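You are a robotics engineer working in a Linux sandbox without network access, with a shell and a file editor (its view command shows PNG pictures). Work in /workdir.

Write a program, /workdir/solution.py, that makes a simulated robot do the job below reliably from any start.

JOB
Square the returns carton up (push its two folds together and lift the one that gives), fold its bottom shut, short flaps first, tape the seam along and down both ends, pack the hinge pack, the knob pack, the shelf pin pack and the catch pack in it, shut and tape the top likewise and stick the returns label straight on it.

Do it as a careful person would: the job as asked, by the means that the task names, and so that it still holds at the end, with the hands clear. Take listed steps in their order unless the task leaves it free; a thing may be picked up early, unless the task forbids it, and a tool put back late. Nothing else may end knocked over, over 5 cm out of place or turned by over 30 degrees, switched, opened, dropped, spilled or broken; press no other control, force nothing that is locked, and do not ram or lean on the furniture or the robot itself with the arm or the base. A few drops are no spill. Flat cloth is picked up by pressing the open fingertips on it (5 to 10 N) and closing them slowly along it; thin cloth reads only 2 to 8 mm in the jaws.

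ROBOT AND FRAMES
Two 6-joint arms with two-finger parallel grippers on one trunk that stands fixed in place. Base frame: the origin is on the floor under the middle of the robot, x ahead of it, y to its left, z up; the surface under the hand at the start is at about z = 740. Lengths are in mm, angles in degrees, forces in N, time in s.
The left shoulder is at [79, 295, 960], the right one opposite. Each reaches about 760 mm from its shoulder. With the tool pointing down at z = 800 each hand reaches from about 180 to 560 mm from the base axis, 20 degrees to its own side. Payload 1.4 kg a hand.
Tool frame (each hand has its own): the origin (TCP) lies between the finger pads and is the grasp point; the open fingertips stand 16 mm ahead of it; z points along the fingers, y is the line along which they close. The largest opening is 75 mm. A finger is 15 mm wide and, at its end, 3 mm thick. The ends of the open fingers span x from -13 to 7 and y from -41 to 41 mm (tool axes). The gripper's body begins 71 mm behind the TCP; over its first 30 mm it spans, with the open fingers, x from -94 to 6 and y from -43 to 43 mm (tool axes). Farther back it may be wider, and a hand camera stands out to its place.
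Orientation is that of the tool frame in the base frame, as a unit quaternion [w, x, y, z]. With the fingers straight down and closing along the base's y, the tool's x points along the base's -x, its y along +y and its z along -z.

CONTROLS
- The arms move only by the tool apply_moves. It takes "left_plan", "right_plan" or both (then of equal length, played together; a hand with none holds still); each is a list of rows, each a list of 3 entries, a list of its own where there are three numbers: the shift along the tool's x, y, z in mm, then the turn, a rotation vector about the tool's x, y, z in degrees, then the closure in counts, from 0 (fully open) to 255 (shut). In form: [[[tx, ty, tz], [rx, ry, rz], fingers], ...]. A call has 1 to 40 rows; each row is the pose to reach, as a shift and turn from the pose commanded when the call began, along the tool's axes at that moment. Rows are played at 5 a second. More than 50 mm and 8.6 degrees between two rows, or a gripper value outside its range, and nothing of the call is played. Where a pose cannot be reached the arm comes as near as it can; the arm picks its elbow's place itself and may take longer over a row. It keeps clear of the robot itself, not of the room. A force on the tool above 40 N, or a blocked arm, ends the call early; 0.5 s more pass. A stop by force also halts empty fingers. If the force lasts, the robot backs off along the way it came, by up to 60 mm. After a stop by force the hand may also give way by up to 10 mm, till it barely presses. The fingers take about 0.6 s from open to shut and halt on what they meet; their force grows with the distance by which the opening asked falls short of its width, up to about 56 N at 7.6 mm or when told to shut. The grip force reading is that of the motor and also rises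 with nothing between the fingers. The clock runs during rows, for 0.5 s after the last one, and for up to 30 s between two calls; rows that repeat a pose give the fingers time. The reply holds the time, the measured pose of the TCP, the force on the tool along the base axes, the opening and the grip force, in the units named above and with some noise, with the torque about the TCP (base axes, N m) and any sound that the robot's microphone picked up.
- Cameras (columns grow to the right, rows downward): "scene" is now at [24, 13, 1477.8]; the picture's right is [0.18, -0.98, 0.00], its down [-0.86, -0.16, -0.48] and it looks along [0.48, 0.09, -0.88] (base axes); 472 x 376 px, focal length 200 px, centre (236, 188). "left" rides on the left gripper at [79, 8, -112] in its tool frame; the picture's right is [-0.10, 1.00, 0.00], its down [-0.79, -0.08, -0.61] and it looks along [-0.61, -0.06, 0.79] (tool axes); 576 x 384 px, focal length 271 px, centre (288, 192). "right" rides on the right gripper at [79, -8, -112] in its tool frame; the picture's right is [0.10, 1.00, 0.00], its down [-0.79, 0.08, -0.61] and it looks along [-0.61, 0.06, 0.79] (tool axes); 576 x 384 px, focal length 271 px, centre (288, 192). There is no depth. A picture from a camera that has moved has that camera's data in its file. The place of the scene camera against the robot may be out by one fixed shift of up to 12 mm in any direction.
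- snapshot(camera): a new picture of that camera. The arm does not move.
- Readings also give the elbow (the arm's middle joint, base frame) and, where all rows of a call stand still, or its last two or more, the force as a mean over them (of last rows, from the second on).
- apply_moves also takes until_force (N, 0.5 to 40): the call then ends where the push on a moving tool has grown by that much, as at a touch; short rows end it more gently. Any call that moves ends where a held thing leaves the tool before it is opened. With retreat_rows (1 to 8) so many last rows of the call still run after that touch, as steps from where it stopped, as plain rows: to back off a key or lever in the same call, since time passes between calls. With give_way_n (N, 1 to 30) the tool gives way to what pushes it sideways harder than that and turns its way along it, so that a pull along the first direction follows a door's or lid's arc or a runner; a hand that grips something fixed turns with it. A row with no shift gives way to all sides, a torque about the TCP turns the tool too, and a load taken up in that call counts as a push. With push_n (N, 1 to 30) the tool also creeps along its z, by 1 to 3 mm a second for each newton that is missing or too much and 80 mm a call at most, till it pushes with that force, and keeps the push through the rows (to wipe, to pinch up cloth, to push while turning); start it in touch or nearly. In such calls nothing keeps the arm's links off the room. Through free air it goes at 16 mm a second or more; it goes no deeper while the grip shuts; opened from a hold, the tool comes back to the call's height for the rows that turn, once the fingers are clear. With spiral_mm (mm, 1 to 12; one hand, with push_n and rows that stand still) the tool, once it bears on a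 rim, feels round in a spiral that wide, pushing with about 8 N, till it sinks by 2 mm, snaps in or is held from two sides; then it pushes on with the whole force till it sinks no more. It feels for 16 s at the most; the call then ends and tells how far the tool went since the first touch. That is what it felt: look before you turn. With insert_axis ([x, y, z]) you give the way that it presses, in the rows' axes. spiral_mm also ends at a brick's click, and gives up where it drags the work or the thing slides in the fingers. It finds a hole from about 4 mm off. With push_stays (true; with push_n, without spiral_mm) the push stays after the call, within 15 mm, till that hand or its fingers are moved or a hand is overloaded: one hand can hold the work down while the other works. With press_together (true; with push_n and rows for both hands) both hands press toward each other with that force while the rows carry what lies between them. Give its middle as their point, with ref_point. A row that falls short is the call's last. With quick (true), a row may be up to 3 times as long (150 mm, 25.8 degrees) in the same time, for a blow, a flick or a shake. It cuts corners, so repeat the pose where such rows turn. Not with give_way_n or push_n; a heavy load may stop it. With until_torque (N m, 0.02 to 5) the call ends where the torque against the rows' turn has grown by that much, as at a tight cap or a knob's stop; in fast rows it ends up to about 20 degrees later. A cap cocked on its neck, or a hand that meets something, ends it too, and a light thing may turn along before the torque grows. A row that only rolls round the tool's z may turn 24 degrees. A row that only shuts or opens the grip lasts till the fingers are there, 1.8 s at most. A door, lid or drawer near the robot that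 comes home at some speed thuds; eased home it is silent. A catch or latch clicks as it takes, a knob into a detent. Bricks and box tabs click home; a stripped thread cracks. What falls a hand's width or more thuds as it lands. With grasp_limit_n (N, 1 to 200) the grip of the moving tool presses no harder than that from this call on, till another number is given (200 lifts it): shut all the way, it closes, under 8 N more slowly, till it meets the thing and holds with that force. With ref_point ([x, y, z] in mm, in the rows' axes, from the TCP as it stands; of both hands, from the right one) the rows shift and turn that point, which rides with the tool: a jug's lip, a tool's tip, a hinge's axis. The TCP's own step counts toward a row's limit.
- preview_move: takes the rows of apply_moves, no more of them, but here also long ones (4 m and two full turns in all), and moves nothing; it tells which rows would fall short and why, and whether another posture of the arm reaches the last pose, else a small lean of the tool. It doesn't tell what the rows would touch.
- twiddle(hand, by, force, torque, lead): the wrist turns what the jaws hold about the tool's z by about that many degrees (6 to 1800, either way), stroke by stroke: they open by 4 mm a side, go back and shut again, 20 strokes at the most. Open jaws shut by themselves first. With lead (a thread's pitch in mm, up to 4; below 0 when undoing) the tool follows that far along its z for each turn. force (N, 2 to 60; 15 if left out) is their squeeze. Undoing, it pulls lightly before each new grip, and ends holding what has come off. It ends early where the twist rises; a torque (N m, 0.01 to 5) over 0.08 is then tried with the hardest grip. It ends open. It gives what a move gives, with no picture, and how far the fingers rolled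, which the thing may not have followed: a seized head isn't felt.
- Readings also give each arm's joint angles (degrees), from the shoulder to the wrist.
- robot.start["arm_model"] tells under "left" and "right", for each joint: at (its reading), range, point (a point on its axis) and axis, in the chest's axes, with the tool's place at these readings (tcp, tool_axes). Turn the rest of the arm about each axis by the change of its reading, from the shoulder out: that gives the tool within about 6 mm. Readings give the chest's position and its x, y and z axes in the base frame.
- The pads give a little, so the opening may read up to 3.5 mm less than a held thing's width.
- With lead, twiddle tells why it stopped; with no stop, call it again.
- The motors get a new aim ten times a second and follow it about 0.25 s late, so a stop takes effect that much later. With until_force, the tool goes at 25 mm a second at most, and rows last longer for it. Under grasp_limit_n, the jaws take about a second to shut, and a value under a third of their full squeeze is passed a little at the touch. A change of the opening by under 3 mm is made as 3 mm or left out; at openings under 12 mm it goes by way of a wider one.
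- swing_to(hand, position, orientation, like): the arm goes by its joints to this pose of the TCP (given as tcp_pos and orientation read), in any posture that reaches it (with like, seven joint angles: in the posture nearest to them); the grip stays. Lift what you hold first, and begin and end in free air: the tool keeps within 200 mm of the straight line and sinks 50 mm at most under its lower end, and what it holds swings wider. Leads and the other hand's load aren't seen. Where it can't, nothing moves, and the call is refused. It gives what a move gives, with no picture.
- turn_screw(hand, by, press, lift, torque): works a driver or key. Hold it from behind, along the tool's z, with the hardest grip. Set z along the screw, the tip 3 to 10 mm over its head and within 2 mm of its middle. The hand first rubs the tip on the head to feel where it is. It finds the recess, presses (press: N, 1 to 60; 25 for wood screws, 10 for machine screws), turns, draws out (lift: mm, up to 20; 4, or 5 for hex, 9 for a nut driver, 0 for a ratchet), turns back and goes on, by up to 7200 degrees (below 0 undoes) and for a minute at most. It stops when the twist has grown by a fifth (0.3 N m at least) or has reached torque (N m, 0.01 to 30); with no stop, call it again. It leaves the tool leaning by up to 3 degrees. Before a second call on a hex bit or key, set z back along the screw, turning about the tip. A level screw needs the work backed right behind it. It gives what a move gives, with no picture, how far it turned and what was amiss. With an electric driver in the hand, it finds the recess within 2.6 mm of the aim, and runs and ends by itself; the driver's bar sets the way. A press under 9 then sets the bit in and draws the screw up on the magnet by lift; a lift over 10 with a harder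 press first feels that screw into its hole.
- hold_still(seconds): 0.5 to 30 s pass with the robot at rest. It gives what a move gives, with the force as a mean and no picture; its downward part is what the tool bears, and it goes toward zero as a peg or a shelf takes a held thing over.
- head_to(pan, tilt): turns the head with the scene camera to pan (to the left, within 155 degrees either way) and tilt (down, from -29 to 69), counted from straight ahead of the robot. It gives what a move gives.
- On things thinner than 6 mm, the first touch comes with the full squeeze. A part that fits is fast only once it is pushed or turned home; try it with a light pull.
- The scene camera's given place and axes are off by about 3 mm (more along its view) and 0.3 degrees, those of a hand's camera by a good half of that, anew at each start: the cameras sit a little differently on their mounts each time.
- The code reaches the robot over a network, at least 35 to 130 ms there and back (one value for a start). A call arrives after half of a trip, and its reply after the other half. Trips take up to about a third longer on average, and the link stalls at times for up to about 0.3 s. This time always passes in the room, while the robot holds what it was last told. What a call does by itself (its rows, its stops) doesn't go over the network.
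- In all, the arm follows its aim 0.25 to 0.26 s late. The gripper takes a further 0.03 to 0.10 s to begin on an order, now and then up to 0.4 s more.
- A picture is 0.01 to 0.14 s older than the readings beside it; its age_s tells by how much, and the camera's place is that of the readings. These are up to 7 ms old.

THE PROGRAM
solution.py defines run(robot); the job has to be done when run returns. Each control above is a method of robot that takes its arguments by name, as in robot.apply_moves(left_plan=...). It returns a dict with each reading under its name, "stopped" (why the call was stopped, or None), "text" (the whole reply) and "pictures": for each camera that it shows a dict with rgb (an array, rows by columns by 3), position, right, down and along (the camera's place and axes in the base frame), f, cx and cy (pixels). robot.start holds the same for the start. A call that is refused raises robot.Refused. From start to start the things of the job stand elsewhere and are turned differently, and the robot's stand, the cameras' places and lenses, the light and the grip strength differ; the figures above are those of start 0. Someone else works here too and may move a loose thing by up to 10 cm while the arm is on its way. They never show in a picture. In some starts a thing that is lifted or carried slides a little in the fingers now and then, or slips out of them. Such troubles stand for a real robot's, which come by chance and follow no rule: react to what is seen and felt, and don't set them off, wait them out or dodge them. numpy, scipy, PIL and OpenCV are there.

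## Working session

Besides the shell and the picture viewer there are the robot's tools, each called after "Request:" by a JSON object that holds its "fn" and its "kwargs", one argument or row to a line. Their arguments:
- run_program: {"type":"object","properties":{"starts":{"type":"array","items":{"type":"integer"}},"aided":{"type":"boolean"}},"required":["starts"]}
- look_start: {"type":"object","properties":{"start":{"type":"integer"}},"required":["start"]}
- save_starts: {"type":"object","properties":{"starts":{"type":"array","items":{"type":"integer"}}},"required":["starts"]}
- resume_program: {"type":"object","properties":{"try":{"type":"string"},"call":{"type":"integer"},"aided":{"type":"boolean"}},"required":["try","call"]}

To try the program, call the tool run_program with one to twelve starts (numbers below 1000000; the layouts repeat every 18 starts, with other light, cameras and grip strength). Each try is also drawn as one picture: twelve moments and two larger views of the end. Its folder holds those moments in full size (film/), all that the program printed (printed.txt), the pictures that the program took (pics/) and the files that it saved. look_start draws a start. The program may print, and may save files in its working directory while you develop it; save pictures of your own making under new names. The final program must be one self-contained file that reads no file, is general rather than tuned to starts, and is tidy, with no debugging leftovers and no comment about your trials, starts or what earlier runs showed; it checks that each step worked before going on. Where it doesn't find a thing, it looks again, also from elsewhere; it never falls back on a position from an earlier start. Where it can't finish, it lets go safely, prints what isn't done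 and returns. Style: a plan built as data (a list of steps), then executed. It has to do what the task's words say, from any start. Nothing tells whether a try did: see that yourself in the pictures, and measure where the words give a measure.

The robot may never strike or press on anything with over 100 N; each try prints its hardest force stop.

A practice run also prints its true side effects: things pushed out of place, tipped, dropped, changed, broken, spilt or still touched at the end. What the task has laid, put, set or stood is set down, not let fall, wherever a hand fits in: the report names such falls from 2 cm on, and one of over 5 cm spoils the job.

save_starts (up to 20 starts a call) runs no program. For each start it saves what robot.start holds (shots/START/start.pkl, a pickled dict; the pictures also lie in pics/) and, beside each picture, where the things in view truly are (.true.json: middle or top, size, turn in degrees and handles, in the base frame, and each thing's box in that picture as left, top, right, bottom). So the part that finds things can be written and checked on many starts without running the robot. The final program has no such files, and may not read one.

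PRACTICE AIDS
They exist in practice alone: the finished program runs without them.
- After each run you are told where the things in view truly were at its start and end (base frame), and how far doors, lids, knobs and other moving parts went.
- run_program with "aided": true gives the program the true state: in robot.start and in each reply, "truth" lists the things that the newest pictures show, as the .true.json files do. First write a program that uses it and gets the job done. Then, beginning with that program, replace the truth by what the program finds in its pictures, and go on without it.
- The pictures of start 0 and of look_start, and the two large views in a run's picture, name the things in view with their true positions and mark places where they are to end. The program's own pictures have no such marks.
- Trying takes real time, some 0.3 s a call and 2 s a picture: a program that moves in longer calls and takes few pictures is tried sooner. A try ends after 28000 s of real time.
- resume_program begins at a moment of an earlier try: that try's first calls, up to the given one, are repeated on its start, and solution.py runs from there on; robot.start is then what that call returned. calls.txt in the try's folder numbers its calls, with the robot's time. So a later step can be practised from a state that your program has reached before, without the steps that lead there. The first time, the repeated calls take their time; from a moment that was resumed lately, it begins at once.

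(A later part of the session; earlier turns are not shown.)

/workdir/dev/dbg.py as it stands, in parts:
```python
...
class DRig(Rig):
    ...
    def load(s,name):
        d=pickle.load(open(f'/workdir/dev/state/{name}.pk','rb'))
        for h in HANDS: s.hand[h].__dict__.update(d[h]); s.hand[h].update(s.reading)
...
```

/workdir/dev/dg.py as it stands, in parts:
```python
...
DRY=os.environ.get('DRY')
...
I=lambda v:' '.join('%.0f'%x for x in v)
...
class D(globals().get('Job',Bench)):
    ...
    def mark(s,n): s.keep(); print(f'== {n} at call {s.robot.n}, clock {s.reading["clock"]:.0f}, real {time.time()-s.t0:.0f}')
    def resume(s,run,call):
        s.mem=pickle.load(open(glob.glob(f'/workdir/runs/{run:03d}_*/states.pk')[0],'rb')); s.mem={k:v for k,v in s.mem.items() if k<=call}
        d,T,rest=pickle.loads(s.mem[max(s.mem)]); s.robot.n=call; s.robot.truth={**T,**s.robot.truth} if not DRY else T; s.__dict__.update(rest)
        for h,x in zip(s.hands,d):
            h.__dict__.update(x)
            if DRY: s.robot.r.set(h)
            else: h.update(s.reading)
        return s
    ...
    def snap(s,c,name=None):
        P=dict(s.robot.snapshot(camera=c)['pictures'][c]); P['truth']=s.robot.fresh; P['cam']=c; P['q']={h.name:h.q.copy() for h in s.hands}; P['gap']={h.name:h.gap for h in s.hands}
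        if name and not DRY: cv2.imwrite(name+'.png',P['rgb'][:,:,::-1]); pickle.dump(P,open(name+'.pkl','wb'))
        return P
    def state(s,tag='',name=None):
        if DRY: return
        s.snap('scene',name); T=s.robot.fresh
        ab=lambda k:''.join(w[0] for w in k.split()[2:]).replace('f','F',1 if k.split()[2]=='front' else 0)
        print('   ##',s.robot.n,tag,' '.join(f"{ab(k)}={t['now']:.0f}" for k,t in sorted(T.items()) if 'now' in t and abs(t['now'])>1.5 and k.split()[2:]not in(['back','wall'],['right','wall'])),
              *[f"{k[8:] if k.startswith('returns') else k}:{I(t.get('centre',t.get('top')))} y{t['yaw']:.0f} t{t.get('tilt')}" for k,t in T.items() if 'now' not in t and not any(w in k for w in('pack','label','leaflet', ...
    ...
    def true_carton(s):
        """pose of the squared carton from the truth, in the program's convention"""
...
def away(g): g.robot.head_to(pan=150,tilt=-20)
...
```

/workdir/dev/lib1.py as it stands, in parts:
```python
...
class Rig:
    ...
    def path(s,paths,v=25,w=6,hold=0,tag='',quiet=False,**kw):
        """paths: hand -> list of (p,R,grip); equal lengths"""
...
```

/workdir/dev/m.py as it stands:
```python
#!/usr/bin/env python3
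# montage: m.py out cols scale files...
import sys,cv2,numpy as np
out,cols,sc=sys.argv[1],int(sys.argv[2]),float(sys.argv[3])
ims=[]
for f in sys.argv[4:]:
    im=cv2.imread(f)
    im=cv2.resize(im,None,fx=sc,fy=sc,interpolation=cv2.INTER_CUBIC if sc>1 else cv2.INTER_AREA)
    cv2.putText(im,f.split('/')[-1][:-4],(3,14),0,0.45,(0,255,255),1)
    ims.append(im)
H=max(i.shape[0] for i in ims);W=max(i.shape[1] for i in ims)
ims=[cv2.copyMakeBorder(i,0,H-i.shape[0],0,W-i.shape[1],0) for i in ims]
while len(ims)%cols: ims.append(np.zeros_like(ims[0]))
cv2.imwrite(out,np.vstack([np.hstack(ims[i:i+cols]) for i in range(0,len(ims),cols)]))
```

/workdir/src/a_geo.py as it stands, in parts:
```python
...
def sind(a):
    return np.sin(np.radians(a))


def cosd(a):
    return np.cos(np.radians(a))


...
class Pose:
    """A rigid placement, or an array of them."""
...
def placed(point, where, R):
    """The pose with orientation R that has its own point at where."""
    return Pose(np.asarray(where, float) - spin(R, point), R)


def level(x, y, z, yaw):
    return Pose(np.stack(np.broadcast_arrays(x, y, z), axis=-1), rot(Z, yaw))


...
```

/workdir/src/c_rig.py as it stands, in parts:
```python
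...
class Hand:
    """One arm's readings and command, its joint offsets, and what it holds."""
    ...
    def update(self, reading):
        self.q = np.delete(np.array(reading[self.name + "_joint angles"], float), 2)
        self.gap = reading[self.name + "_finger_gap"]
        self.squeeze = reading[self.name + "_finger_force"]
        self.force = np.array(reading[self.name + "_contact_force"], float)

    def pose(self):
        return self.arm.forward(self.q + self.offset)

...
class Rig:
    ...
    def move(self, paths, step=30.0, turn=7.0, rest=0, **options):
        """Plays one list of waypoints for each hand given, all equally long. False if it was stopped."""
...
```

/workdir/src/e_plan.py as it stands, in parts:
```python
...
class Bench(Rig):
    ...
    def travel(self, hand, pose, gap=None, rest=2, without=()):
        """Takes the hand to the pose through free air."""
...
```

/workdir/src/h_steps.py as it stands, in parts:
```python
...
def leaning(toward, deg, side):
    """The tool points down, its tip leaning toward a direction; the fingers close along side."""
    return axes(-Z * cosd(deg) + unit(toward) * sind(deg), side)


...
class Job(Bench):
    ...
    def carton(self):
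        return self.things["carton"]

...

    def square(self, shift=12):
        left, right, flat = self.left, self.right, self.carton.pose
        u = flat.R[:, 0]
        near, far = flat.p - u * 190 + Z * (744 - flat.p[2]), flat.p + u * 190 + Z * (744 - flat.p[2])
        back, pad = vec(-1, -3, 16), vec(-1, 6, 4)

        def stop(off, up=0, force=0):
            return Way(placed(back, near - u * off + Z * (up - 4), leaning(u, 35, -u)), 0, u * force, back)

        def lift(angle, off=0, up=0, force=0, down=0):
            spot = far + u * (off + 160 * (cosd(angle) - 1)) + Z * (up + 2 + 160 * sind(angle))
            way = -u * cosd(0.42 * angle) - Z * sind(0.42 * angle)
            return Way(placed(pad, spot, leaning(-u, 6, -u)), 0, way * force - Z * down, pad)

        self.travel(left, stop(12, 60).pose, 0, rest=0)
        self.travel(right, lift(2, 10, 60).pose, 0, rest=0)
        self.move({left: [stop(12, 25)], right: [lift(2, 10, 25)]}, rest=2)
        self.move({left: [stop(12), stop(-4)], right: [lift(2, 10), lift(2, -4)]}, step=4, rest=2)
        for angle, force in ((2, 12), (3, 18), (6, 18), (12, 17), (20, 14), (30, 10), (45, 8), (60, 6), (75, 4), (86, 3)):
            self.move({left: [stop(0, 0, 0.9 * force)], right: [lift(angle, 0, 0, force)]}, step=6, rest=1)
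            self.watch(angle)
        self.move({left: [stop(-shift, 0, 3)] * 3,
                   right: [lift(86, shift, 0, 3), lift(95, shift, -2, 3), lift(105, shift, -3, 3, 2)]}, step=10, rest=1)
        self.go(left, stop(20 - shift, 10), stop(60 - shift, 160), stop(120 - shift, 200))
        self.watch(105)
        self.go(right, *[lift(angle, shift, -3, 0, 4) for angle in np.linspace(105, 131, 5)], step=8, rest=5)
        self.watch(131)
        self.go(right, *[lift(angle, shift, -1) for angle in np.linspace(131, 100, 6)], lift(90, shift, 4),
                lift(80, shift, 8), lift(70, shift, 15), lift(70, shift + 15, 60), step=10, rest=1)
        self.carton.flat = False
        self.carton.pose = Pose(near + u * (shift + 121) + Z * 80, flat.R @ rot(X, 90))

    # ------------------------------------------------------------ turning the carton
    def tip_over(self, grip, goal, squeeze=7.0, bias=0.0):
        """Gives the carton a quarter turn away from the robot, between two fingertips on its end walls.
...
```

```bash
cd /workdir; ./lg
```

```text
/workdir/runs/044_start5
(8, 2, 8) lw [2.0] [396.0, -92.0, 742.0] L 324 7 740 -1 7 2 R 325 -362 749 aim 325 -365 749 2 -6 -1 75.0
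(8, 6, 8) lw [2.0] [397.0, -91.0, 744.0] L 324 7 741 -1 6 1 R 328 -362 758 aim 325 -364 760 1 -5 -2 75.0
(8, 10, 11) lw [2.0] [396.0, -90.0, 747.0] L 323 7 741 2 5 -1 R 329 -360 769 aim 325 -363 771 2 -7 -2 75.0
(8, 10, 14) lw [2.0] [395.0, -89.0, 747.0] L 320 7 741 -1 11 0 R 329 -358 769 aim 325 -363 771 1 -11 -1 75.0
(8, 10, 17) lw [2.0] [394.0, -89.0, 748.0] L 320 7 741 1 12 1 R 327 -358 769 aim 325 -363 771 2 -13 -2 75.0
(8, 10, 20) lw [2.0] [395.0, -88.0, 748.0] L 319 6 742 1 13 -1 R 329 -357 770 aim 325 -363 771 -1 -12 0 75.0
(8, 10, 24) lw [2.0] [393.0, -88.0, 748.0] L 318 5 742 -1 19 -1 R 327 -356 769 aim 325 -363 771 0 -16 -0 75.0
off lw [2.0] [396.0, -90.0, 742.0] L 325 22 797 0 0 -2 R 324 -377 808 aim 325 -377 809 0 -0 -2 74.7
(20, 2, 8) lw [2.0] [401.0, -83.0, 742.0] L 327 17 742 -1 6 1 R 328 -352 750 aim 328 -358 749 -2 -4 -1 75.0
(20, 6, 8) lw [2.0] [401.0, -83.0, 744.0] L 326 16 742 -1 6 0 R 331 -353 758 aim 328 -357 760 0 -6 -2 75.0
(20, 10, 11) lw [2.0] [401.0, -81.0, 747.0] L 325 16 741 1 8 -0 R 333 -351 768 aim 328 -356 771 -0 -8 -1 75.0
(20, 10, 14) lw [2.0] [401.0, -81.0, 748.0] L 324 15 742 -1 11 -0 R 333 -351 769 aim 328 -356 771 1 -11 -2 75.0
(20, 10, 17) lw [2.0] [399.0, -81.0, 748.0] L 322 14 742 0 12 -1 R 332 -350 769 aim 328 -356 771 2 -13 -2 75.0
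(20, 10, 20) lw [2.0] [399.0, -81.0, 748.0] L 321 14 742 0 16 0 R 331 -349 770 aim 328 -356 771 2 -16 -0 75.0
(20, 10, 24) lw [2.0] [397.0, -79.0, 748.0] L 320 15 743 -4 20 1 R 331 -346 770 aim 328 -356 771 1 -19 1 75.0
off lw [2.0] [398.0, -82.0, 742.0] L 328 28 796 1 -0 -2 R 328 -369 807 aim 328 -370 809 -1 1 -2 74.7
(35, 2, 8) lw [2.0] [402.0, -76.0, 742.0] L 331 26 742 2 9 6 R 323 -344 749 aim 325 -349 749 -1 -6 1 75.0
(35, 6, 8) lw [2.0] [404.0, -75.0, 744.0] L 331 25 742 2 8 4 R 328 -344 757 aim 325 -348 760 -0 -6 -3 75.0
(35, 10, 11) lw [2.0] [405.0, -74.0, 747.0] L 330 25 741 -0 11 6 R 332 -343 769 aim 325 -346 771 1 -9 -2 75.0
(35, 10, 14) lw [2.0] [405.0, -74.0, 747.0] L 330 25 742 -0 14 3 R 330 -342 769 aim 325 -346 771 2 -12 -1 75.0
(35, 10, 17) lw [2.0] [405.0, -74.0, 747.0] L 330 24 742 2 16 4 R 330 -341 769 aim 325 -346 771 2 -16 -1 75.0
(35, 10, 20) lw [2.0] [404.0, -74.0, 747.0] L 329 23 743 0 18 4 R 330 -341 769 aim 325 -346 771 1 -18 -0 75.0
(35, 10, 24) lw [2.0] [404.0, -74.0, 748.0] L 328 22 743 1 20 4 R 330 -340 769 aim 325 -346 771 1 -20 1 75.0
off lw [2.0] [402.0, -76.0, 742.0] L 331 38 798 0 0 -2 R 327 -361 807 aim 325 -361 809 2 1 -2 74.7
```

```bash
cd /workdir; for r in 012 013 014 015; do echo "=== $r"; grep -v "^\[" runs/${r}_start5/log.txt | cut -c1-150 | head -14; done; sed -n 1,40p runs/013_start5/solution.py | cut -c1-200
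```

```text
=== 012
      noses [393.4  26.2 744.1] [ 391.2 -379.2  751.8]
      noses [392.8  10.  744.3] [ 390.9 -366.2  747.1]
      noses [392.9   9.7 744.8] [ 392.7 -364.6  749.9]
   ##  bw=178 lw=2 rw=2 carton:[395, -92, 743] y-90 t0 red tape gun:[398, -488, 769] y-16 t0
      noses [391.1   9.4 745.1] [ 393.8 -362.8  751. ]
   ##  bw=178 lw=2 rw=2 carton:[394, -91, 743] y-90 t0 red tape gun:[398, -488, 769] y-16 t0
      noses [388.9   8.9 744.4] [ 394.7 -361.6  750.6]
   ##  bw=178 lw=2 rw=2 carton:[393, -90, 742] y-90 t0 red tape gun:[398, -488, 769] y-16 t0
      noses [387.8   8.  745.1] [ 396.  -360.5  750.6]
   ##  bw=177 lw=3 rw=3 carton:[393, -90, 742] y-89 t0 red tape gun:[398, -488, 769] y-16 t0
      noses [385.7   7.4 745.3] [ 397.2 -359.7  750.7]
   ##  bw=177 lw=3 rw=3 carton:[392, -90, 742] y-89 t0 red tape gun:[398, -488, 769] y-16 t0
      noses [383.4   6.5 745.3] [ 397.3 -358.2  749.9]
   ##  bw=178 lw=2 rw=2 carton:[391, -90, 742] y-89 t0 red tape gun:[398, -488, 769] y-16 t0
=== 013
      noses [393.7  26.1 744.2] [ 391.  -379.1  751.4]
      noses [393.3  10.7 744.9] [ 390.6 -366.2  747.4]
      noses [389.    7.7 744.8] [ 395.8 -361.4  750.3]
   ##  bw=177 lw=3 rw=3 carton:[393, -91, 742] y-89 t0 red tape gun:[398, -488, 769] y-16 t0
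      noses [389.    8.3 744.6] [ 395.6 -360.4  750.6]
   ##  bw=178 lw=2 rw=2 carton:[392, -90, 742] y-89 t0 red tape gun:[398, -488, 769] y-16 t0
      noses [388.6   8.4 744.5] [ 396.  -360.5  754.1]
   ##  bw=176 lw=4 rw=4 carton:[392, -90, 742] y-89 t0 red tape gun:[398, -488, 769] y-16 t0
      noses [389.2   8.1 744.9] [ 395.4 -360.   760.7]
   ##  bw=174 lw=6 rw=6 carton:[392, -90, 742] y-89 t0 red tape gun:[398, -488, 769] y-16 t0
      noses [388.9   8.3 744.8] [ 396.5 -358.8  768.3]
   ##  bw=171 lw=9 rw=9 carton:[392, -90, 742] y-89 t0 red tape gun:[398, -488, 769] y-16 t0
      noses [388.3   8.6 744.5] [ 394.5 -356.   785.3]
   ##  bw=165 lw=15 rw=15 carton:[392, -91, 742] y-89 t0 red tape gun:[398, -488, 769] y-16 t0
=== 014
60 0 58.6 13.8 13.7 [ 2.2 -6.1  5.7] [-0.1  2.6  0.7]
   ##  bw=166 lw=14 carton:[392, -79, 743] y-91 t1 red tape gun:[398, -488, 769] y-16 t0
75 0 72.2 14.3 14.3 [ 1.3 -5.1  6.1] [-1.   5.1  3.3]
   ##  bw=166 lw=14 carton:[393, -80, 744] y-91 t1 red tape gun:[398, -488, 769] y-16 t0
75 6 74.6 14.0 14.0 [ 2.8 -5.5  7. ] [-1.2  5.5  4.3]
   ##  bw=166 lw=14 carton:[392, -81, 744] y-91 t1 red tape gun:[398, -488, 769] y-16 t0
85 0 85.9 24.2 24.1 [ 3.2 -3.5  4.6] [-1.1  4.4  3.1]
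   ##  bw=156 lw=24 carton:[392, -81, 744] y-91 t1 red tape gun:[398, -488, 769] y-16 t0
92 0 92.0 32.6 32.4 [-3.3 -2.2  0.5] [-1.1  2.7  0.4]
   ##  bw=148 lw=32 carton:[392, -82, 745] y-91 t2
92 6 93.0 31.8 31.7 [ 3.1 -2.1  3. ] [-1.1  2.7  1.3]
   ##  bw=148 lw=32 carton:[392, -82, 745] y-91 t2
100 0 101.4 40.2 40.0 [ 3.7 -1.9  3.2] [-0.2  2.5  0.9]
   ##  bw=140 lw=40 carton:[391, -82, 745] y-91 t2
=== 015
free 38.7
   ##  bw=141 lw=39 rw=39 carton:[390, -85, 746] y-90 t2 red tape gun:[398, -488, 769] y-16 t0
free 39.7
   ##  bw=140 lw=40 rw=40 carton:[390, -85, 742] y-90 t0 red tape gun:[398, -488, 769] y-16 t0
on 36.1 [-0.3  0.   1.7]
90 36.0 [ 0.  -0.4 -2.1]
   ##  bw=144 lw=36 rw=36 carton:[390, -84, 742] y-91 t0
125 36.0 [-3.3 -2.   0.5]
   ##  bw=144 lw=36 rw=36 carton:[390, -84, 742] y-91 t0
back 36.0 [ 3.4  0.7 -0.7]
free 36.0 36.0
   ##  bw=144 lw=36 rw=36 carton:[390, -84, 742] y-91 t0
  !! room right -0.3
on 33.0 [-2.6  0.9  1.7]
import sys; sys.path.insert(0,'/workdir/dev')
from st import *
def run(robot):
    g=DRig(robot,5)
    square(g,(393,-97),-90)
    T=g.robot.truth; c=T['returns carton']
    if T['returns carton left wall']['now']>10:
        overbend(g,c['centre'],c['yaw'],T['returns carton left wall']['now'],111)
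        dump(g,'carton'); g.save('sq')
    robot.head_to(pan=150,tilt=-20)
```

```bash
cd /workdir; cat > solution.py <<'E'
import sys; sys.path.insert(0,'/workdir/dev')
from dg import *
def run(robot):
    g=D(robot,5).resume(40,10); left,right=g.hands
    def watch(tag):
        if DRY: return 2
        g.snap('scene'); T=g.robot.fresh; c=T.get('returns carton',{}); lw=[t['now'] if 'back' not in k else 180-t['now'] for k,t in T.items() if k.endswith('wall')][:1]
        print(tag,'lw',lw,c.get('centre'),'L',g.left.pose()@back,I(g.left.force),g.left.gap,'R',g.right.pose()@pad,I(g.right.force),g.right.gap)
        return lw[0]
    for gl,gr in ((0,10),(0,13),(0,7),(4,10),(4,13)):
        back,pad=vec(-1,-3-gl/2,16),vec(-1,3+gr/2,16)
        if not DRY:
            g.snap('scene'); t=g.robot.truth['returns carton']; g.carton.pose=level(*t['centre'][:2],740,t['yaw'])@Pose((80,0,0))
        flat=g.carton.pose; u=flat.R[:,0]
        near,far=flat@vec(-190,0,(gl+6)*sind(35)),flat@vec(190,0,(gr+6)*sind(35))
        def stop(off,up=0,force=0): return Way(placed(back,near-u*off+Z*(up-3),leaning(u,35,-u)),gl,u*force,back)
        def lift(angle,off=0,up=0,force=0,down=0):
            spot=far+u*(off+160*(cosd(angle)-1))+Z*(up+160*(sind(angle)-sind(2))); way=-u*cosd(0.42*angle)-Z*sind(0.42*angle)
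            return Way(placed(pad,spot,leaning(-u,35,-u)),gr,way*force-Z*down,pad)
        g.travel(left,stop(12,60).pose,gl,rest=0); g.travel(right,lift(2,10,60).pose,gr,rest=0)
        g.move({left:[stop(12,25)],right:[lift(2,10,25)]},rest=2)
        g.move({left:[stop(12),stop(-4),stop(0,0,9)],right:[lift(2,10,-3),lift(2,-4,-3),lift(2,0,-3,9)]},step=4,rest=2); watch((gl,gr))
        for angle,force in ((8,14),(8,18),(8,22),(8,26),(8,30),(8,33)):
            g.move({left:[stop(0,0,0.9*force)],right:[lift(angle,0,0,force)]},step=6,rest=1)
            if watch((angle,force))>4: break
        g.move({left:[stop(0,0,6),stop(-3),stop(12),stop(12,60)],right:[lift(2,0,0,6),lift(2,-3),lift(2,12),lift(2,12,60)]},step=8,rest=1); watch('off')
    away(g)
E
./dr | tail -3
```

```text
(no output)
```

Request:
{"fn": "resume_program", "kwargs": {
  "try": "040_start5",
  "call": 10,
  "aided": true
}}

```text
start 5: the program ran to its end; ended at 111 s after 61 calls; force stops 0; side effects: none; picture: runs/045_start5/film.png
truly, at the start (base frame, mm): returns carton middle [393.0, -97.0, 742.0], turned -90.0 degrees; hinge pack middle [292.0, 218.0, 760.0], turned 31.0 degrees; returns carton inside top [346.0, -97.0, 823.0], turned -90.0 degrees; knob pack middle [344.0, 339.0, 759.0], turned 170.0 degrees; shelf pin pack middle [500.0, 291.0, 755.0], turned 85.0 degrees; catch pack middle [422.0, 123.0, 757.0], turned 173.0 degrees; returns label middle [558.0, 144.0, 815.0], turned -94.0 degrees; returns carton left bottom flap middle [304.0, -67.0, 748.0], turned to 0.0 degrees (shut 90.0, open 0.0); returns carton front bottom flap middle [300.0, -97.0, 742.0], turned to 0.0 degrees (shut 90.0, open 0.0); returns carton left wall middle [394.0,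 -67.0, 748.0], turned to 2.0 degrees (shut 90.0, open 0.0); returns carton back bottom flap middle [299.0, -257.0, 751.0], turned to 0.0 degrees (shut 90.0, open 0.0); returns carton back wall middle [393.0, -257.0, 751.0], turned to 178.0 degrees (shut 90.0, open 0.0); returns carton left top flap middle [483.0, -67.0, 748.0], turned to 0.0 degrees (shut 90.0, open 0.0); returns carton front top flap middle [487.0, -97.0, 742.0], turned to 0.0 degrees (shut 90.0, open 0.0); returns carton back top flap middle [487.0, -257.0, 751.0], turned to 0.0 degrees (shut 90.0, open 0.0); label feeder middle [583.0, 142.0, 777.0], turned -94.0 degrees
truly, at the end (base frame, mm): returns carton middle [387.0, -72.0, 742.0], turned -87.0 degrees; hinge pack middle [292.0, 218.0, 760.0], turned 31.0 degrees; returns carton inside top [340.0, -74.0, 823.0], turned -87.0 degrees; knob pack middle [344.0, 339.0, 759.0], turned 170.0 degrees; shelf pin pack middle [500.0, 291.0, 755.0], turned 85.0 degrees; catch pack middle [422.0, 125.0, 757.0], turned 174.0 degrees; returns label middle [558.0, 144.0, 815.0], turned -94.0 degrees; returns carton left wall middle [386.0, -42.0, 748.0], turned to 2.0 degrees (shut 90.0, open 0.0); returns carton right wall middle [398.0, -262.0, 745.0], turned to 2.0 degrees (shut 90.0, open 0.0); returns carton left bottom flap middle [296.0, -46.0, 748.0], turned to 0.0 degrees (shut 90.0, open 0.0); returns carton right bottom flap middle [308.0, -266.0, 745.0], turned to -0.0 degrees (shut 90.0, open 0.0); returns carton back wall middle [396.0, -231.0, 751.0], turned to 178.0 degrees (shut 90.0, open 0.0); returns carton left top flap middle [475.0, -37.0, 748.0], turned to 0.0 degrees (shut 90.0, open 0.0); returns carton back bottom flap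 middle [302.0, -236.0, 751.0], turned to 0.0 degrees (shut 90.0, open 0.0); returns carton front bottom flap middle [294.0, -77.0, 742.0], turned to 0.2 degrees (shut 90.0, open 0.0); returns carton front top flap middle [481.0, -66.0, 742.0], turned to 0.0 degrees (shut 90.0, open 0.0)
truly, parts that move: returns carton left bottom flap turns from 90 (shut) to 0 (open) degrees: 0 at the start, 0 to 0 on the way, 0 at the end; returns carton front bottom flap turns from 90 (shut) to 0 (open) degrees: 0 at the start, 0 to 0.2 on the way, 0.2 at the end; returns carton left wall turns from 90 (shut) to 0 (open) degrees: 2 at the start, 2 to 6.7 on the way, 2 at the end; returns carton back bottom flap turns from 90 (shut) to 0 (open) degrees: 0 at the start, 0 to 0 on the way, 0 at the end; returns carton back wall turns from 90 (shut) to 0 (open) degrees: 178 at the start, 173.3 to 178 on the way, 178 at the end; returns carton left top flap turns from 90 (shut) to 0 (open) degrees: 0 at the start, 0 to 0 on the way, 0 at the end; returns carton front top flap turns from 90 (shut) to 0 (open) degrees: 0 at the start, 0 to 0 on the way, 0 at the end; returns carton back top flap turns from 90 (shut) to 0 (open) degrees: 0 at the start, 0 to 0 on the way, 0 at the end
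```

```bash
cd /workdir; ./lg
```

```text
/workdir/runs/045_start5
(0, 10) lw [2.0] [393.0, -93.0, 742.0] L [392.4   6.9 742.7] 3 6 2 0.0 R [ 391.3 -365.9  747.8] -4 -6 4 9.0
(8, 14) lw [4.8] [393.0, -92.0, 743.0] L [388.7   6.8 743. ] 2 9 -1 0.0 R [ 394.2 -363.7  761.7] 3 -12 -2 8.7
off lw [2.0] [393.0, -91.0, 742.0] L [391.8  24.6 798.6] 1 0 -2 0.0 R [ 393.2 -378.5  805.1] 0 -0 -3 9.6
(0, 13) lw [2.0] [391.0, -87.0, 742.0] L [387.3  13.7 742.5] 3 4 -0 0.0 R [ 396.3 -359.1  749.3] -0 -8 5 12.3
(8, 14) lw [2.1] [393.0, -86.0, 745.0] L [387.2  13.5 742.7] -0 10 -0 0.0 R [ 402.2 -357.5  761.9] 3 -13 -2 11.7
(8, 18) lw [6.7] [391.0, -85.0, 742.0] L [385.   13.5 743.2] -3 14 1 0.0 R [ 401.3 -355.2  763.5] -1 -11 0 11.7
off lw [2.0] [390.0, -85.0, 742.0] L [388.7  28.7 798.9] -0 -0 -1 0.0 R [ 398.1 -373.1  809.2] 1 1 -1 12.6
(0, 7) lw [2.0] [390.0, -80.0, 742.0] L [386.2  19.5 743.4] -3 8 2 0.0 R [ 393.2 -353.8  746.4] 0 -8 2 6.6
(8, 14) lw [5.2] [390.0, -80.0, 742.0] L [384.9  18.9 744.4] -3 10 1 0.0 R [ 396.2 -350.9  759.3] 0 -12 -2 6.3
off lw [2.0] [390.0, -80.0, 742.0] L [387.1  36.  798.3] 1 -0 -3 0.0 R [ 395.  -367.6  804.9] 1 1 -2 7.2
(4, 10) lw [2.0] [389.0, -77.0, 742.0] L [384.5  24.5 745.1] 3 5 1 3.6 R [ 398.  -349.6  747.3] -2 -7 6 9.6
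(8, 14) lw [5.5] [389.0, -76.0, 742.0] L [382.9  23.6 745.4] -2 13 0 3.0 R [ 402.  -346.7  758.9] 2 -12 -2 9.3
off lw [2.0] [389.0, -76.0, 742.0] L [385.4  40.2 800.9] 0 0 -2 3.9 R [ 400.4 -362.8  805.9] 1 -0 -2 10.2
(4, 13) lw [2.0] [389.0, -73.0, 742.0] L [384.9  28.1 746.1] 0 5 2 3.6 R [ 397.3 -346.   749.2] -1 -8 4 12.6
(8, 14) lw [2.0] [390.0, -72.0, 745.0] L [384.1  27.2 746.5] 2 11 3 3.3 R [ 400.7 -343.3  762.4] -0 -12 -2 12.3
(8, 18) lw [2.0] [389.0, -72.0, 745.0] L [381.9  26.6 747.1] -4 15 2 3.0 R [ 401.7 -342.1  762.9] -0 -14 -1 12.0
(8, 22) lw [2.1] [389.0, -72.0, 745.0] L [381.   25.9 747.6] 4 17 3 2.7 R [ 402.3 -340.8  763.6] 2 -20 -1 11.7
(8, 26) lw [2.1] [389.0, -72.0, 745.0] L [380.2  25.1 747.1] 2 22 7 2.7 R [ 402.8 -340.   763.4] -0 -22 0 11.4
(8, 30) lw [6.1] [389.0, -72.0, 742.0] L [380.3  24.9 748.4] -2 25 3 2.4 R [ 402.  -338.1  762.7] 4 -27 0 11.4
off lw [2.0] [387.0, -72.0, 742.0] L [385.4  44.3 801.9] -0 0 -2 3.9 R [ 400.  -357.7  807.4] 0 0 -2 13.2
```

```bash
cd /workdir; python3 - <<'E'
s=open('src/h_steps.py').read()
a=s.index("    def square(self"); b=s.index("        self.carton.flat = False")
s=s[:a]+'''    def square(self, shift=12):
        left, right, flat = self.left, self.right, self.carton.pose
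        u = flat.R[:, 0]
        near, far = flat.p - u * 190 + Z * (743.5 - flat.p[2]), flat.p + u * 190 + Z * (743.5 - flat.p[2])
        back, edge = vec(-1, -3, 16), vec(-1, 7.5, 16)

        def stop(off, up=0, force=0):
            return Way(placed(back, near - u * off + Z * (up - 3), leaning(u, 35, -u)), 0, u * force, back)

        def lift(angle, off=0, up=0, force=0, down=0):
            spot = far + u * (off + 160 * (cosd(angle) - 1)) + Z * (up + 160 * sind(angle))
            way = -u * cosd(0.42 * angle) - Z * sind(0.42 * angle)
            R = leaning(-u, np.interp(angle, (20, 88), (35, 15)), -u)
            return Way(placed(edge, spot, R), 9, way * force - Z * down, edge)

        self.travel(left, stop(12, 60).pose, 0, rest=0)
        self.travel(right, lift(2, 10, 60).pose, 9, rest=0)
        self.move({left: [stop(12, 25)], right: [lift(2, 10, 25)]}, rest=2)
        self.move({left: [stop(12), stop(-4), stop(0, 0, 9)],
                   right: [lift(2, 10, -4), lift(2, -4, -4), lift(2, 0, -4, 9)]}, step=4, rest=2)
        for angle, force in ((8, 14), (8, 22), (14, 18), (25, 13), (40, 9), (55, 6), (70, 5), (86, 4)):
            self.move({left: [stop(0, 0, 0.9 * force)], right: [lift(angle, 0, 0, force)]}, step=6, rest=1)
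            self.watch(angle)
        self.move({left: [stop(-shift, 0, 3)] * 3,
                   right: [lift(86, shift, 0, 4), lift(95, shift, -1, 3, 1), lift(105, shift, -2, 2, 4)]}, step=10, rest=1)
        self.go(left, stop(25 - shift, 5), stop(60 - shift, 160), stop(120 - shift, 200))
        self.watch(105)
        self.go(right, *[lift(angle, shift, -2, 0, 5) for angle in np.linspace(105, 131, 5)], step=8, rest=5)
        self.watch(131)
        self.go(right, *[lift(angle, shift, -1) for angle in np.linspace(131, 100, 6)], lift(90, shift, 4),
                lift(80, shift, 8), lift(70, shift, 15), lift(70, shift + 15, 60), step=10, rest=1)
'''+s[b:]
open('src/h_steps.py','w').write(s)
E
cat > solution.py <<'E'
import sys; sys.path.insert(0,'/workdir/dev')
from dg import *
def run(robot):
    g=D(robot,5).resume(40,10); w=g.watch
    def watch(tag):
        if DRY: return
        g.snap('scene'); T=g.robot.fresh; c=T.get('returns carton',{}); pt=vec(-1,7.5,16)
        print(tag,'lw',[t['now'] if 'back' not in k else 180-t['now'] for k,t in T.items() if k.endswith('wall')][:1],c.get('centre'),'L',I(g.left.force),'R',I(g.right.pose()@pt),'aim',I(g.right.aim.pose@pt),I(g.right.force),g.right.gap)
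    D.watch=lambda s,t:watch(t)
    g.square(); g.state('sq'); g.carton.pose=g.true_carton(); g.mark('square'); D.watch=lambda s,t:w(t)
    g.tip_over((-32,0),level(390,-120,874,-90),bias=4); g.watch('rel'); g.mark('stood')
    away(g)
E
./dr | tail -3
```

```text
  plan l turn the carton: cost 8 room 18 20 17 21 21 16 16 16 clear 14 16 16 16 16 16 16 16
  plan r turn the carton: cost 7 room 19 19 19 19 19 18 18 18 clear 15 16 16 16 16 16 16 16
== stood at call 38, clock 66, real 4
```

Request:
{"fn": "resume_program", "kwargs": {
  "try": "040_start5",
  "call": 10,
  "aided": true
}}

```text
start 5: the program ran to its end; ended at 97 s after 49 calls; force stops 0; side effects: none; picture: runs/046_start5/film.png
truly, at the start (base frame, mm): returns carton middle [393.0, -97.0, 742.0], turned -90.0 degrees; hinge pack middle [292.0, 218.0, 760.0], turned 31.0 degrees; returns carton inside top [346.0, -97.0, 823.0], turned -90.0 degrees; knob pack middle [344.0, 339.0, 759.0], turned 170.0 degrees; shelf pin pack middle [500.0, 291.0, 755.0], turned 85.0 degrees; catch pack middle [422.0, 123.0, 757.0], turned 173.0 degrees; returns label middle [558.0, 144.0, 815.0], turned -94.0 degrees; returns carton left bottom flap middle [304.0, -67.0, 748.0], turned to 0.0 degrees (shut 90.0, open 0.0); returns carton front bottom flap middle [300.0, -97.0, 742.0], turned to 0.0 degrees (shut 90.0, open 0.0); returns carton left wall middle [394.0, -67.0, 748.0], turned to 2.0 degrees (shut 90.0, open 0.0); returns carton back bottom flap middle [299.0, -257.0, 751.0], turned to 0.0 degrees (shut 90.0, open 0.0); returns carton back wall middle [393.0, -257.0, 751.0], turned to 178.0 degrees (shut 90.0, open 0.0); returns carton left top flap middle [483.0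, -67.0, 748.0], turned to 0.0 degrees (shut 90.0, open 0.0); returns carton front top flap middle [487.0, -97.0, 742.0], turned to 0.0 degrees (shut 90.0, open 0.0); returns carton back top flap middle [487.0, -257.0, 751.0], turned to 0.0 degrees (shut 90.0, open 0.0); label feeder middle [583.0, 142.0, 777.0], turned -94.0 degrees
truly, at the end (base frame, mm): returns carton middle [395.0, -61.0, 742.0], turned -83.0 degrees; hinge pack middle [292.0, 218.0, 760.0], turned 31.0 degrees; returns carton inside top [348.0, -67.0, 823.0], turned -83.0 degrees; knob pack middle [344.0, 339.0, 759.0], turned 170.0 degrees; shelf pin pack middle [500.0, 291.0, 755.0], turned 85.0 degrees; catch pack middle [422.0, 123.0, 757.0], turned 173.0 degrees; returns label middle [558.0, 144.0, 815.0], turned -94.0 degrees; returns carton left wall middle [385.0, 23.0, 819.0], turned to 69.9 degrees (shut 90.0, open 0.0); returns carton right wall middle [412.0, -199.0, 818.0], turned to 69.9 degrees (shut 90.0, open 0.0); returns carton left bottom flap middle [295.0, 12.0, 819.0], turned to 0.0 degrees (shut 90.0, open 0.0); returns carton right bottom flap middle [323.0, -210.0, 818.0], turned to -0.0 degrees (shut 90.0, open 0.0); returns carton left top flap middle [474.0, 33.0, 819.0], turned to 1.2 degrees (shut 90.0, open 0.0); returns carton back wall middle [402.0, -115.0, 896.0], turned to 110.1 degrees (shut 90.0, open 0.0); returns carton back bottom flap middle [309.0, -127.0, 896.0], turned to 0.2 degrees (shut 90.0, open 0.0); returns carton right top flap middle [501.0, -188.0, 818.0], turned to 0.0 degrees (shut 90.0, open 0.0); returns carton back top flap middle [495.0, -104.0, 896.0], turned to 0.0 degrees (shut 90.0, open 0.0)
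truly, parts that move: returns carton left bottom flap turns from 90 (shut) to 0 (open) degrees: 0 at the start, 0 to 0 on the way, 0 at the end; returns carton front bottom flap turns from 90 (shut) to 0 (open) degrees: 0 at the start, 0 to 0.3 on the way, 0.3 at the end; returns carton left wall turns from 90 (shut) to 0 (open) degrees: 2 at the start, 2 to 132.1 on the way, 69.9 at the end; returns carton back bottom flap turns from 90 (shut) to 0 (open) degrees: 0 at the start, 0 to 0.2 on the way, 0.2 at the end; returns carton back wall turns from 90 (shut) to 0 (open) degrees: 178 at the start, 47.9 to 178 on the way, 110.1 at the end; returns carton left top flap turns from 90 (shut) to 0 (open) degrees: 0 at the start, 0 to 1.7 on the way, 1.2 at the end; returns carton front top flap turns from 90 (shut) to 0 (open) degrees: 0 at the start, 0 to 0 on the way, 0 at the end; returns carton back top flap turns from 90 (shut) to 0 (open) degrees: 0 at the start, 0 to 0 on the way, 0 at the end
```

```bash
cd /workdir; ./lg
```

```text
/workdir/runs/046_start5
8 lw [5.9] [393.0, -92.0, 742.0] L 1 10 1 R 394 -364 761 aim 393 -365 766 3 -12 -2 8.7
8 lw [6.4] [393.0, -92.0, 742.0] L -0 18 2 R 394 -360 762 aim 393 -365 766 2 -21 -0 8.1
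14 lw [12.0] [393.0, -91.0, 742.0] L -0 13 1 R 396 -359 777 aim 393 -362 782 1 -13 -0 8.7
25 lw [23.6] [393.0, -91.0, 742.0] L -2 10 2 R 396 -350 807 aim 393 -352 811 1 -11 1 9.0
40 lw [40.6] [393.0, -91.0, 742.0] L 3 7 2 R 394 -325 846 aim 393 -330 846 2 -10 2 9.0
55 lw [55.3] [393.0, -91.0, 742.0] L -1 5 2 R 394 -295 874 aim 393 -299 875 1 -6 2 9.3
70 lw [71.1] [394.0, -91.0, 742.0] L -2 4 0 R 393 -258 893 aim 393 -262 894 0 -4 2 9.3
86 lw [87.2] [394.0, -92.0, 743.0] L 1 3 3 R 394 -214 903 aim 393 -218 903 -2 -2 -1 9.6
105 lw [106.2] [391.0, -109.0, 742.0] L 0 -0 -1 R 391 -178 896 aim 393 -178 896 -0 -1 5 9.6
131 lw [132.1] [391.0, -109.0, 742.0] L 1 0 -1 R 390 -120 860 aim 393 -114 862 -1 -1 2 9.6
   ## 37 sq lw=79 carton:393 -105 742 y-91 t0
== square at call 38, clock 67, real 62
   ## 43 squeezed mid 395 -115 834 yaw -91 z -100 1 0 dz 24 lw 72.2 F -1 4 3 | 1 -4 -3 
   ## 45 turn1 mid 395 -114 856 yaw -90 z -98 1 22 dz 15 lw 71.9 F 1 1 -2 | 2 -3 -2 
   ## 47 turn2 mid 392 -116 883 yaw -89 z -89 2 46 dz 19 lw 71.9 F -1 2 -0 | -0 -2 -3 
   ## 49 turn3 mid 391 -116 896 yaw -87 z -79 2 61 dz 20 lw 71.8 F 1 1 -3 | -1 -2 -2 
   ## 51 turn4 mid 398 -116 901 yaw -86 z -75 1 66 dz 21 lw 71.8 F -1 1 -3 | 0 -4 -1 
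   ## 53 turn5 mid 404 -114 899 yaw -85 z -72 -2 69 dz 16 lw 71.8 F 1 0 -3 | -0 -1 -0 
   ## 55 turn6 mid 412 -114 899 yaw -83 z -69 -5 72 dz 12 lw 71.7 F -2 1 3 | -2 1 0 
   ## 58 rel mid 399 -87 819 yaw -83 z -99 -12 0 dz -1 lw 69.9 F 2 -2 -3 | -2 2 1 
== stood at call 58, clock 94, real 99
```

```bash
cd /workdir; cat > dev/tips.py <<'E'
import os,sys; os.environ['DRY']='1'; sys.path.insert(0,'/workdir/dev')
from dg import *
run,a,b=map(int,sys.argv[1:4])
mem=pickle.load(open(glob.glob(f'/workdir/runs/{run:03d}_*/states.pk')[0],'rb'))
for k in sorted(mem):
    if a<=k<=b:
      d,T,rest=pickle.loads(mem[k]); s=f'{k}'
      for x in d:
        H=Hand.__new__(Hand); H.__dict__.update(x); P=H.pose(); s+=f" | tip {I(P@TIP)} aim {I(H.aim.pose@TIP)} F {I(H.force)} z {I(P.R[:,2]*10)} x {I(P.R[:,0]*10)}"
      print(s)
E
python3 dev/tips.py 46 38 58; python3 dev/m.py v/a.png 3 1 runs/046_start5/film/0[6-9]* runs/046_start5/film/1*
```

```text
38 | tip 394 125 936 aim 393 123 939 F 1 0 -1 z 0 -6 -8 x -10 -0 0 | tip 395 -296 951 aim 393 -296 951 F -4 1 -1 z 0 3 -9 x -10 0 -0
39 | tip 365 18 818 aim 363 20 821 F 0 0 2 z 0 -10 -2 x -10 -0 0 | tip 395 -296 952 aim 393 -296 951 F -3 2 -0 z 0 3 -9 x -10 0 -0
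40 | tip 364 18 823 aim 363 20 821 F 1 2 2 z 0 -10 -1 x -10 -0 -0 | tip 352 -261 827 aim 358 -261 828 F 0 1 2 z 2 9 -3 x -5 4 8
41 | tip 360 6 824 aim 363 7 821 F -1 1 2 z 0 -10 -1 x -10 -0 0 | tip 355 -248 826 aim 358 -248 828 F 1 -2 -1 z 2 9 -3 x -5 4 8
42 | tip 360 -8 821 aim 363 -5 821 F -1 4 3 z 0 -10 -1 x -10 -0 -0 | tip 354 -233 826 aim 358 -236 828 F 1 -4 -3 z 2 9 -3 x -5 4 8
44 | tip 359 -6 860 aim 362 -4 861 F 1 1 -2 z 1 -10 -2 x -10 -1 2 | tip 357 -235 865 aim 359 -236 868 F 2 -3 -2 z 2 9 -3 x -5 4 8
46 | tip 360 -7 898 aim 361 -4 902 F -1 2 -0 z 1 -10 -1 x -9 -1 3 | tip 358 -235 901 aim 360 -236 907 F -0 -2 -3 z 2 9 -3 x -5 4 8
48 | tip 362 -8 920 aim 363 -4 922 F 1 1 -3 z 1 -10 -1 x -9 -1 3 | tip 361 -234 922 aim 364 -236 926 F -1 -2 -2 z 2 9 -3 x -5 4 8
50 | tip 368 -8 926 aim 370 -4 928 F -1 1 -3 z 1 -10 -1 x -9 -1 3 | tip 371 -234 927 aim 374 -236 930 F 0 -4 -1 z 2 9 -3 x -5 4 8
52 | tip 375 -7 927 aim 378 -4 926 F 1 0 -3 z 1 -10 -2 x -9 -2 5 | tip 382 -234 927 aim 384 -237 927 F -0 -1 -0 z 2 9 -3 x -5 3 8
54 | tip 382 -8 928 aim 387 -4 924 F -2 1 3 z 2 -10 -2 x -9 -2 5 | tip 392 -233 923 aim 393 -237 924 F -2 1 0 z 2 9 -3 x -5 3 8
56 | tip 381 -8 907 aim 387 -4 906 F -2 2 2 z 1 -10 -2 x -8 -2 5 | tip 391 -233 906 aim 393 -237 906 F -0 -1 1 z 2 9 -3 x -5 3 8
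57 | tip 391 21 906 aim 387 21 906 F 2 -2 -3 z 2 -10 -2 x -8 -2 5 | tip 397 -262 906 aim 393 -262 906 F -2 2 1 z 2 9 -3 x -5 3 8
58 | tip 391 21 906 aim 387 21 906 F 2 -2 -3 z 2 -10 -2 x -8 -2 5 | tip 397 -262 906 aim 393 -262 906 F -2 2 1 z 2 9 -3 x -5 3 8
```

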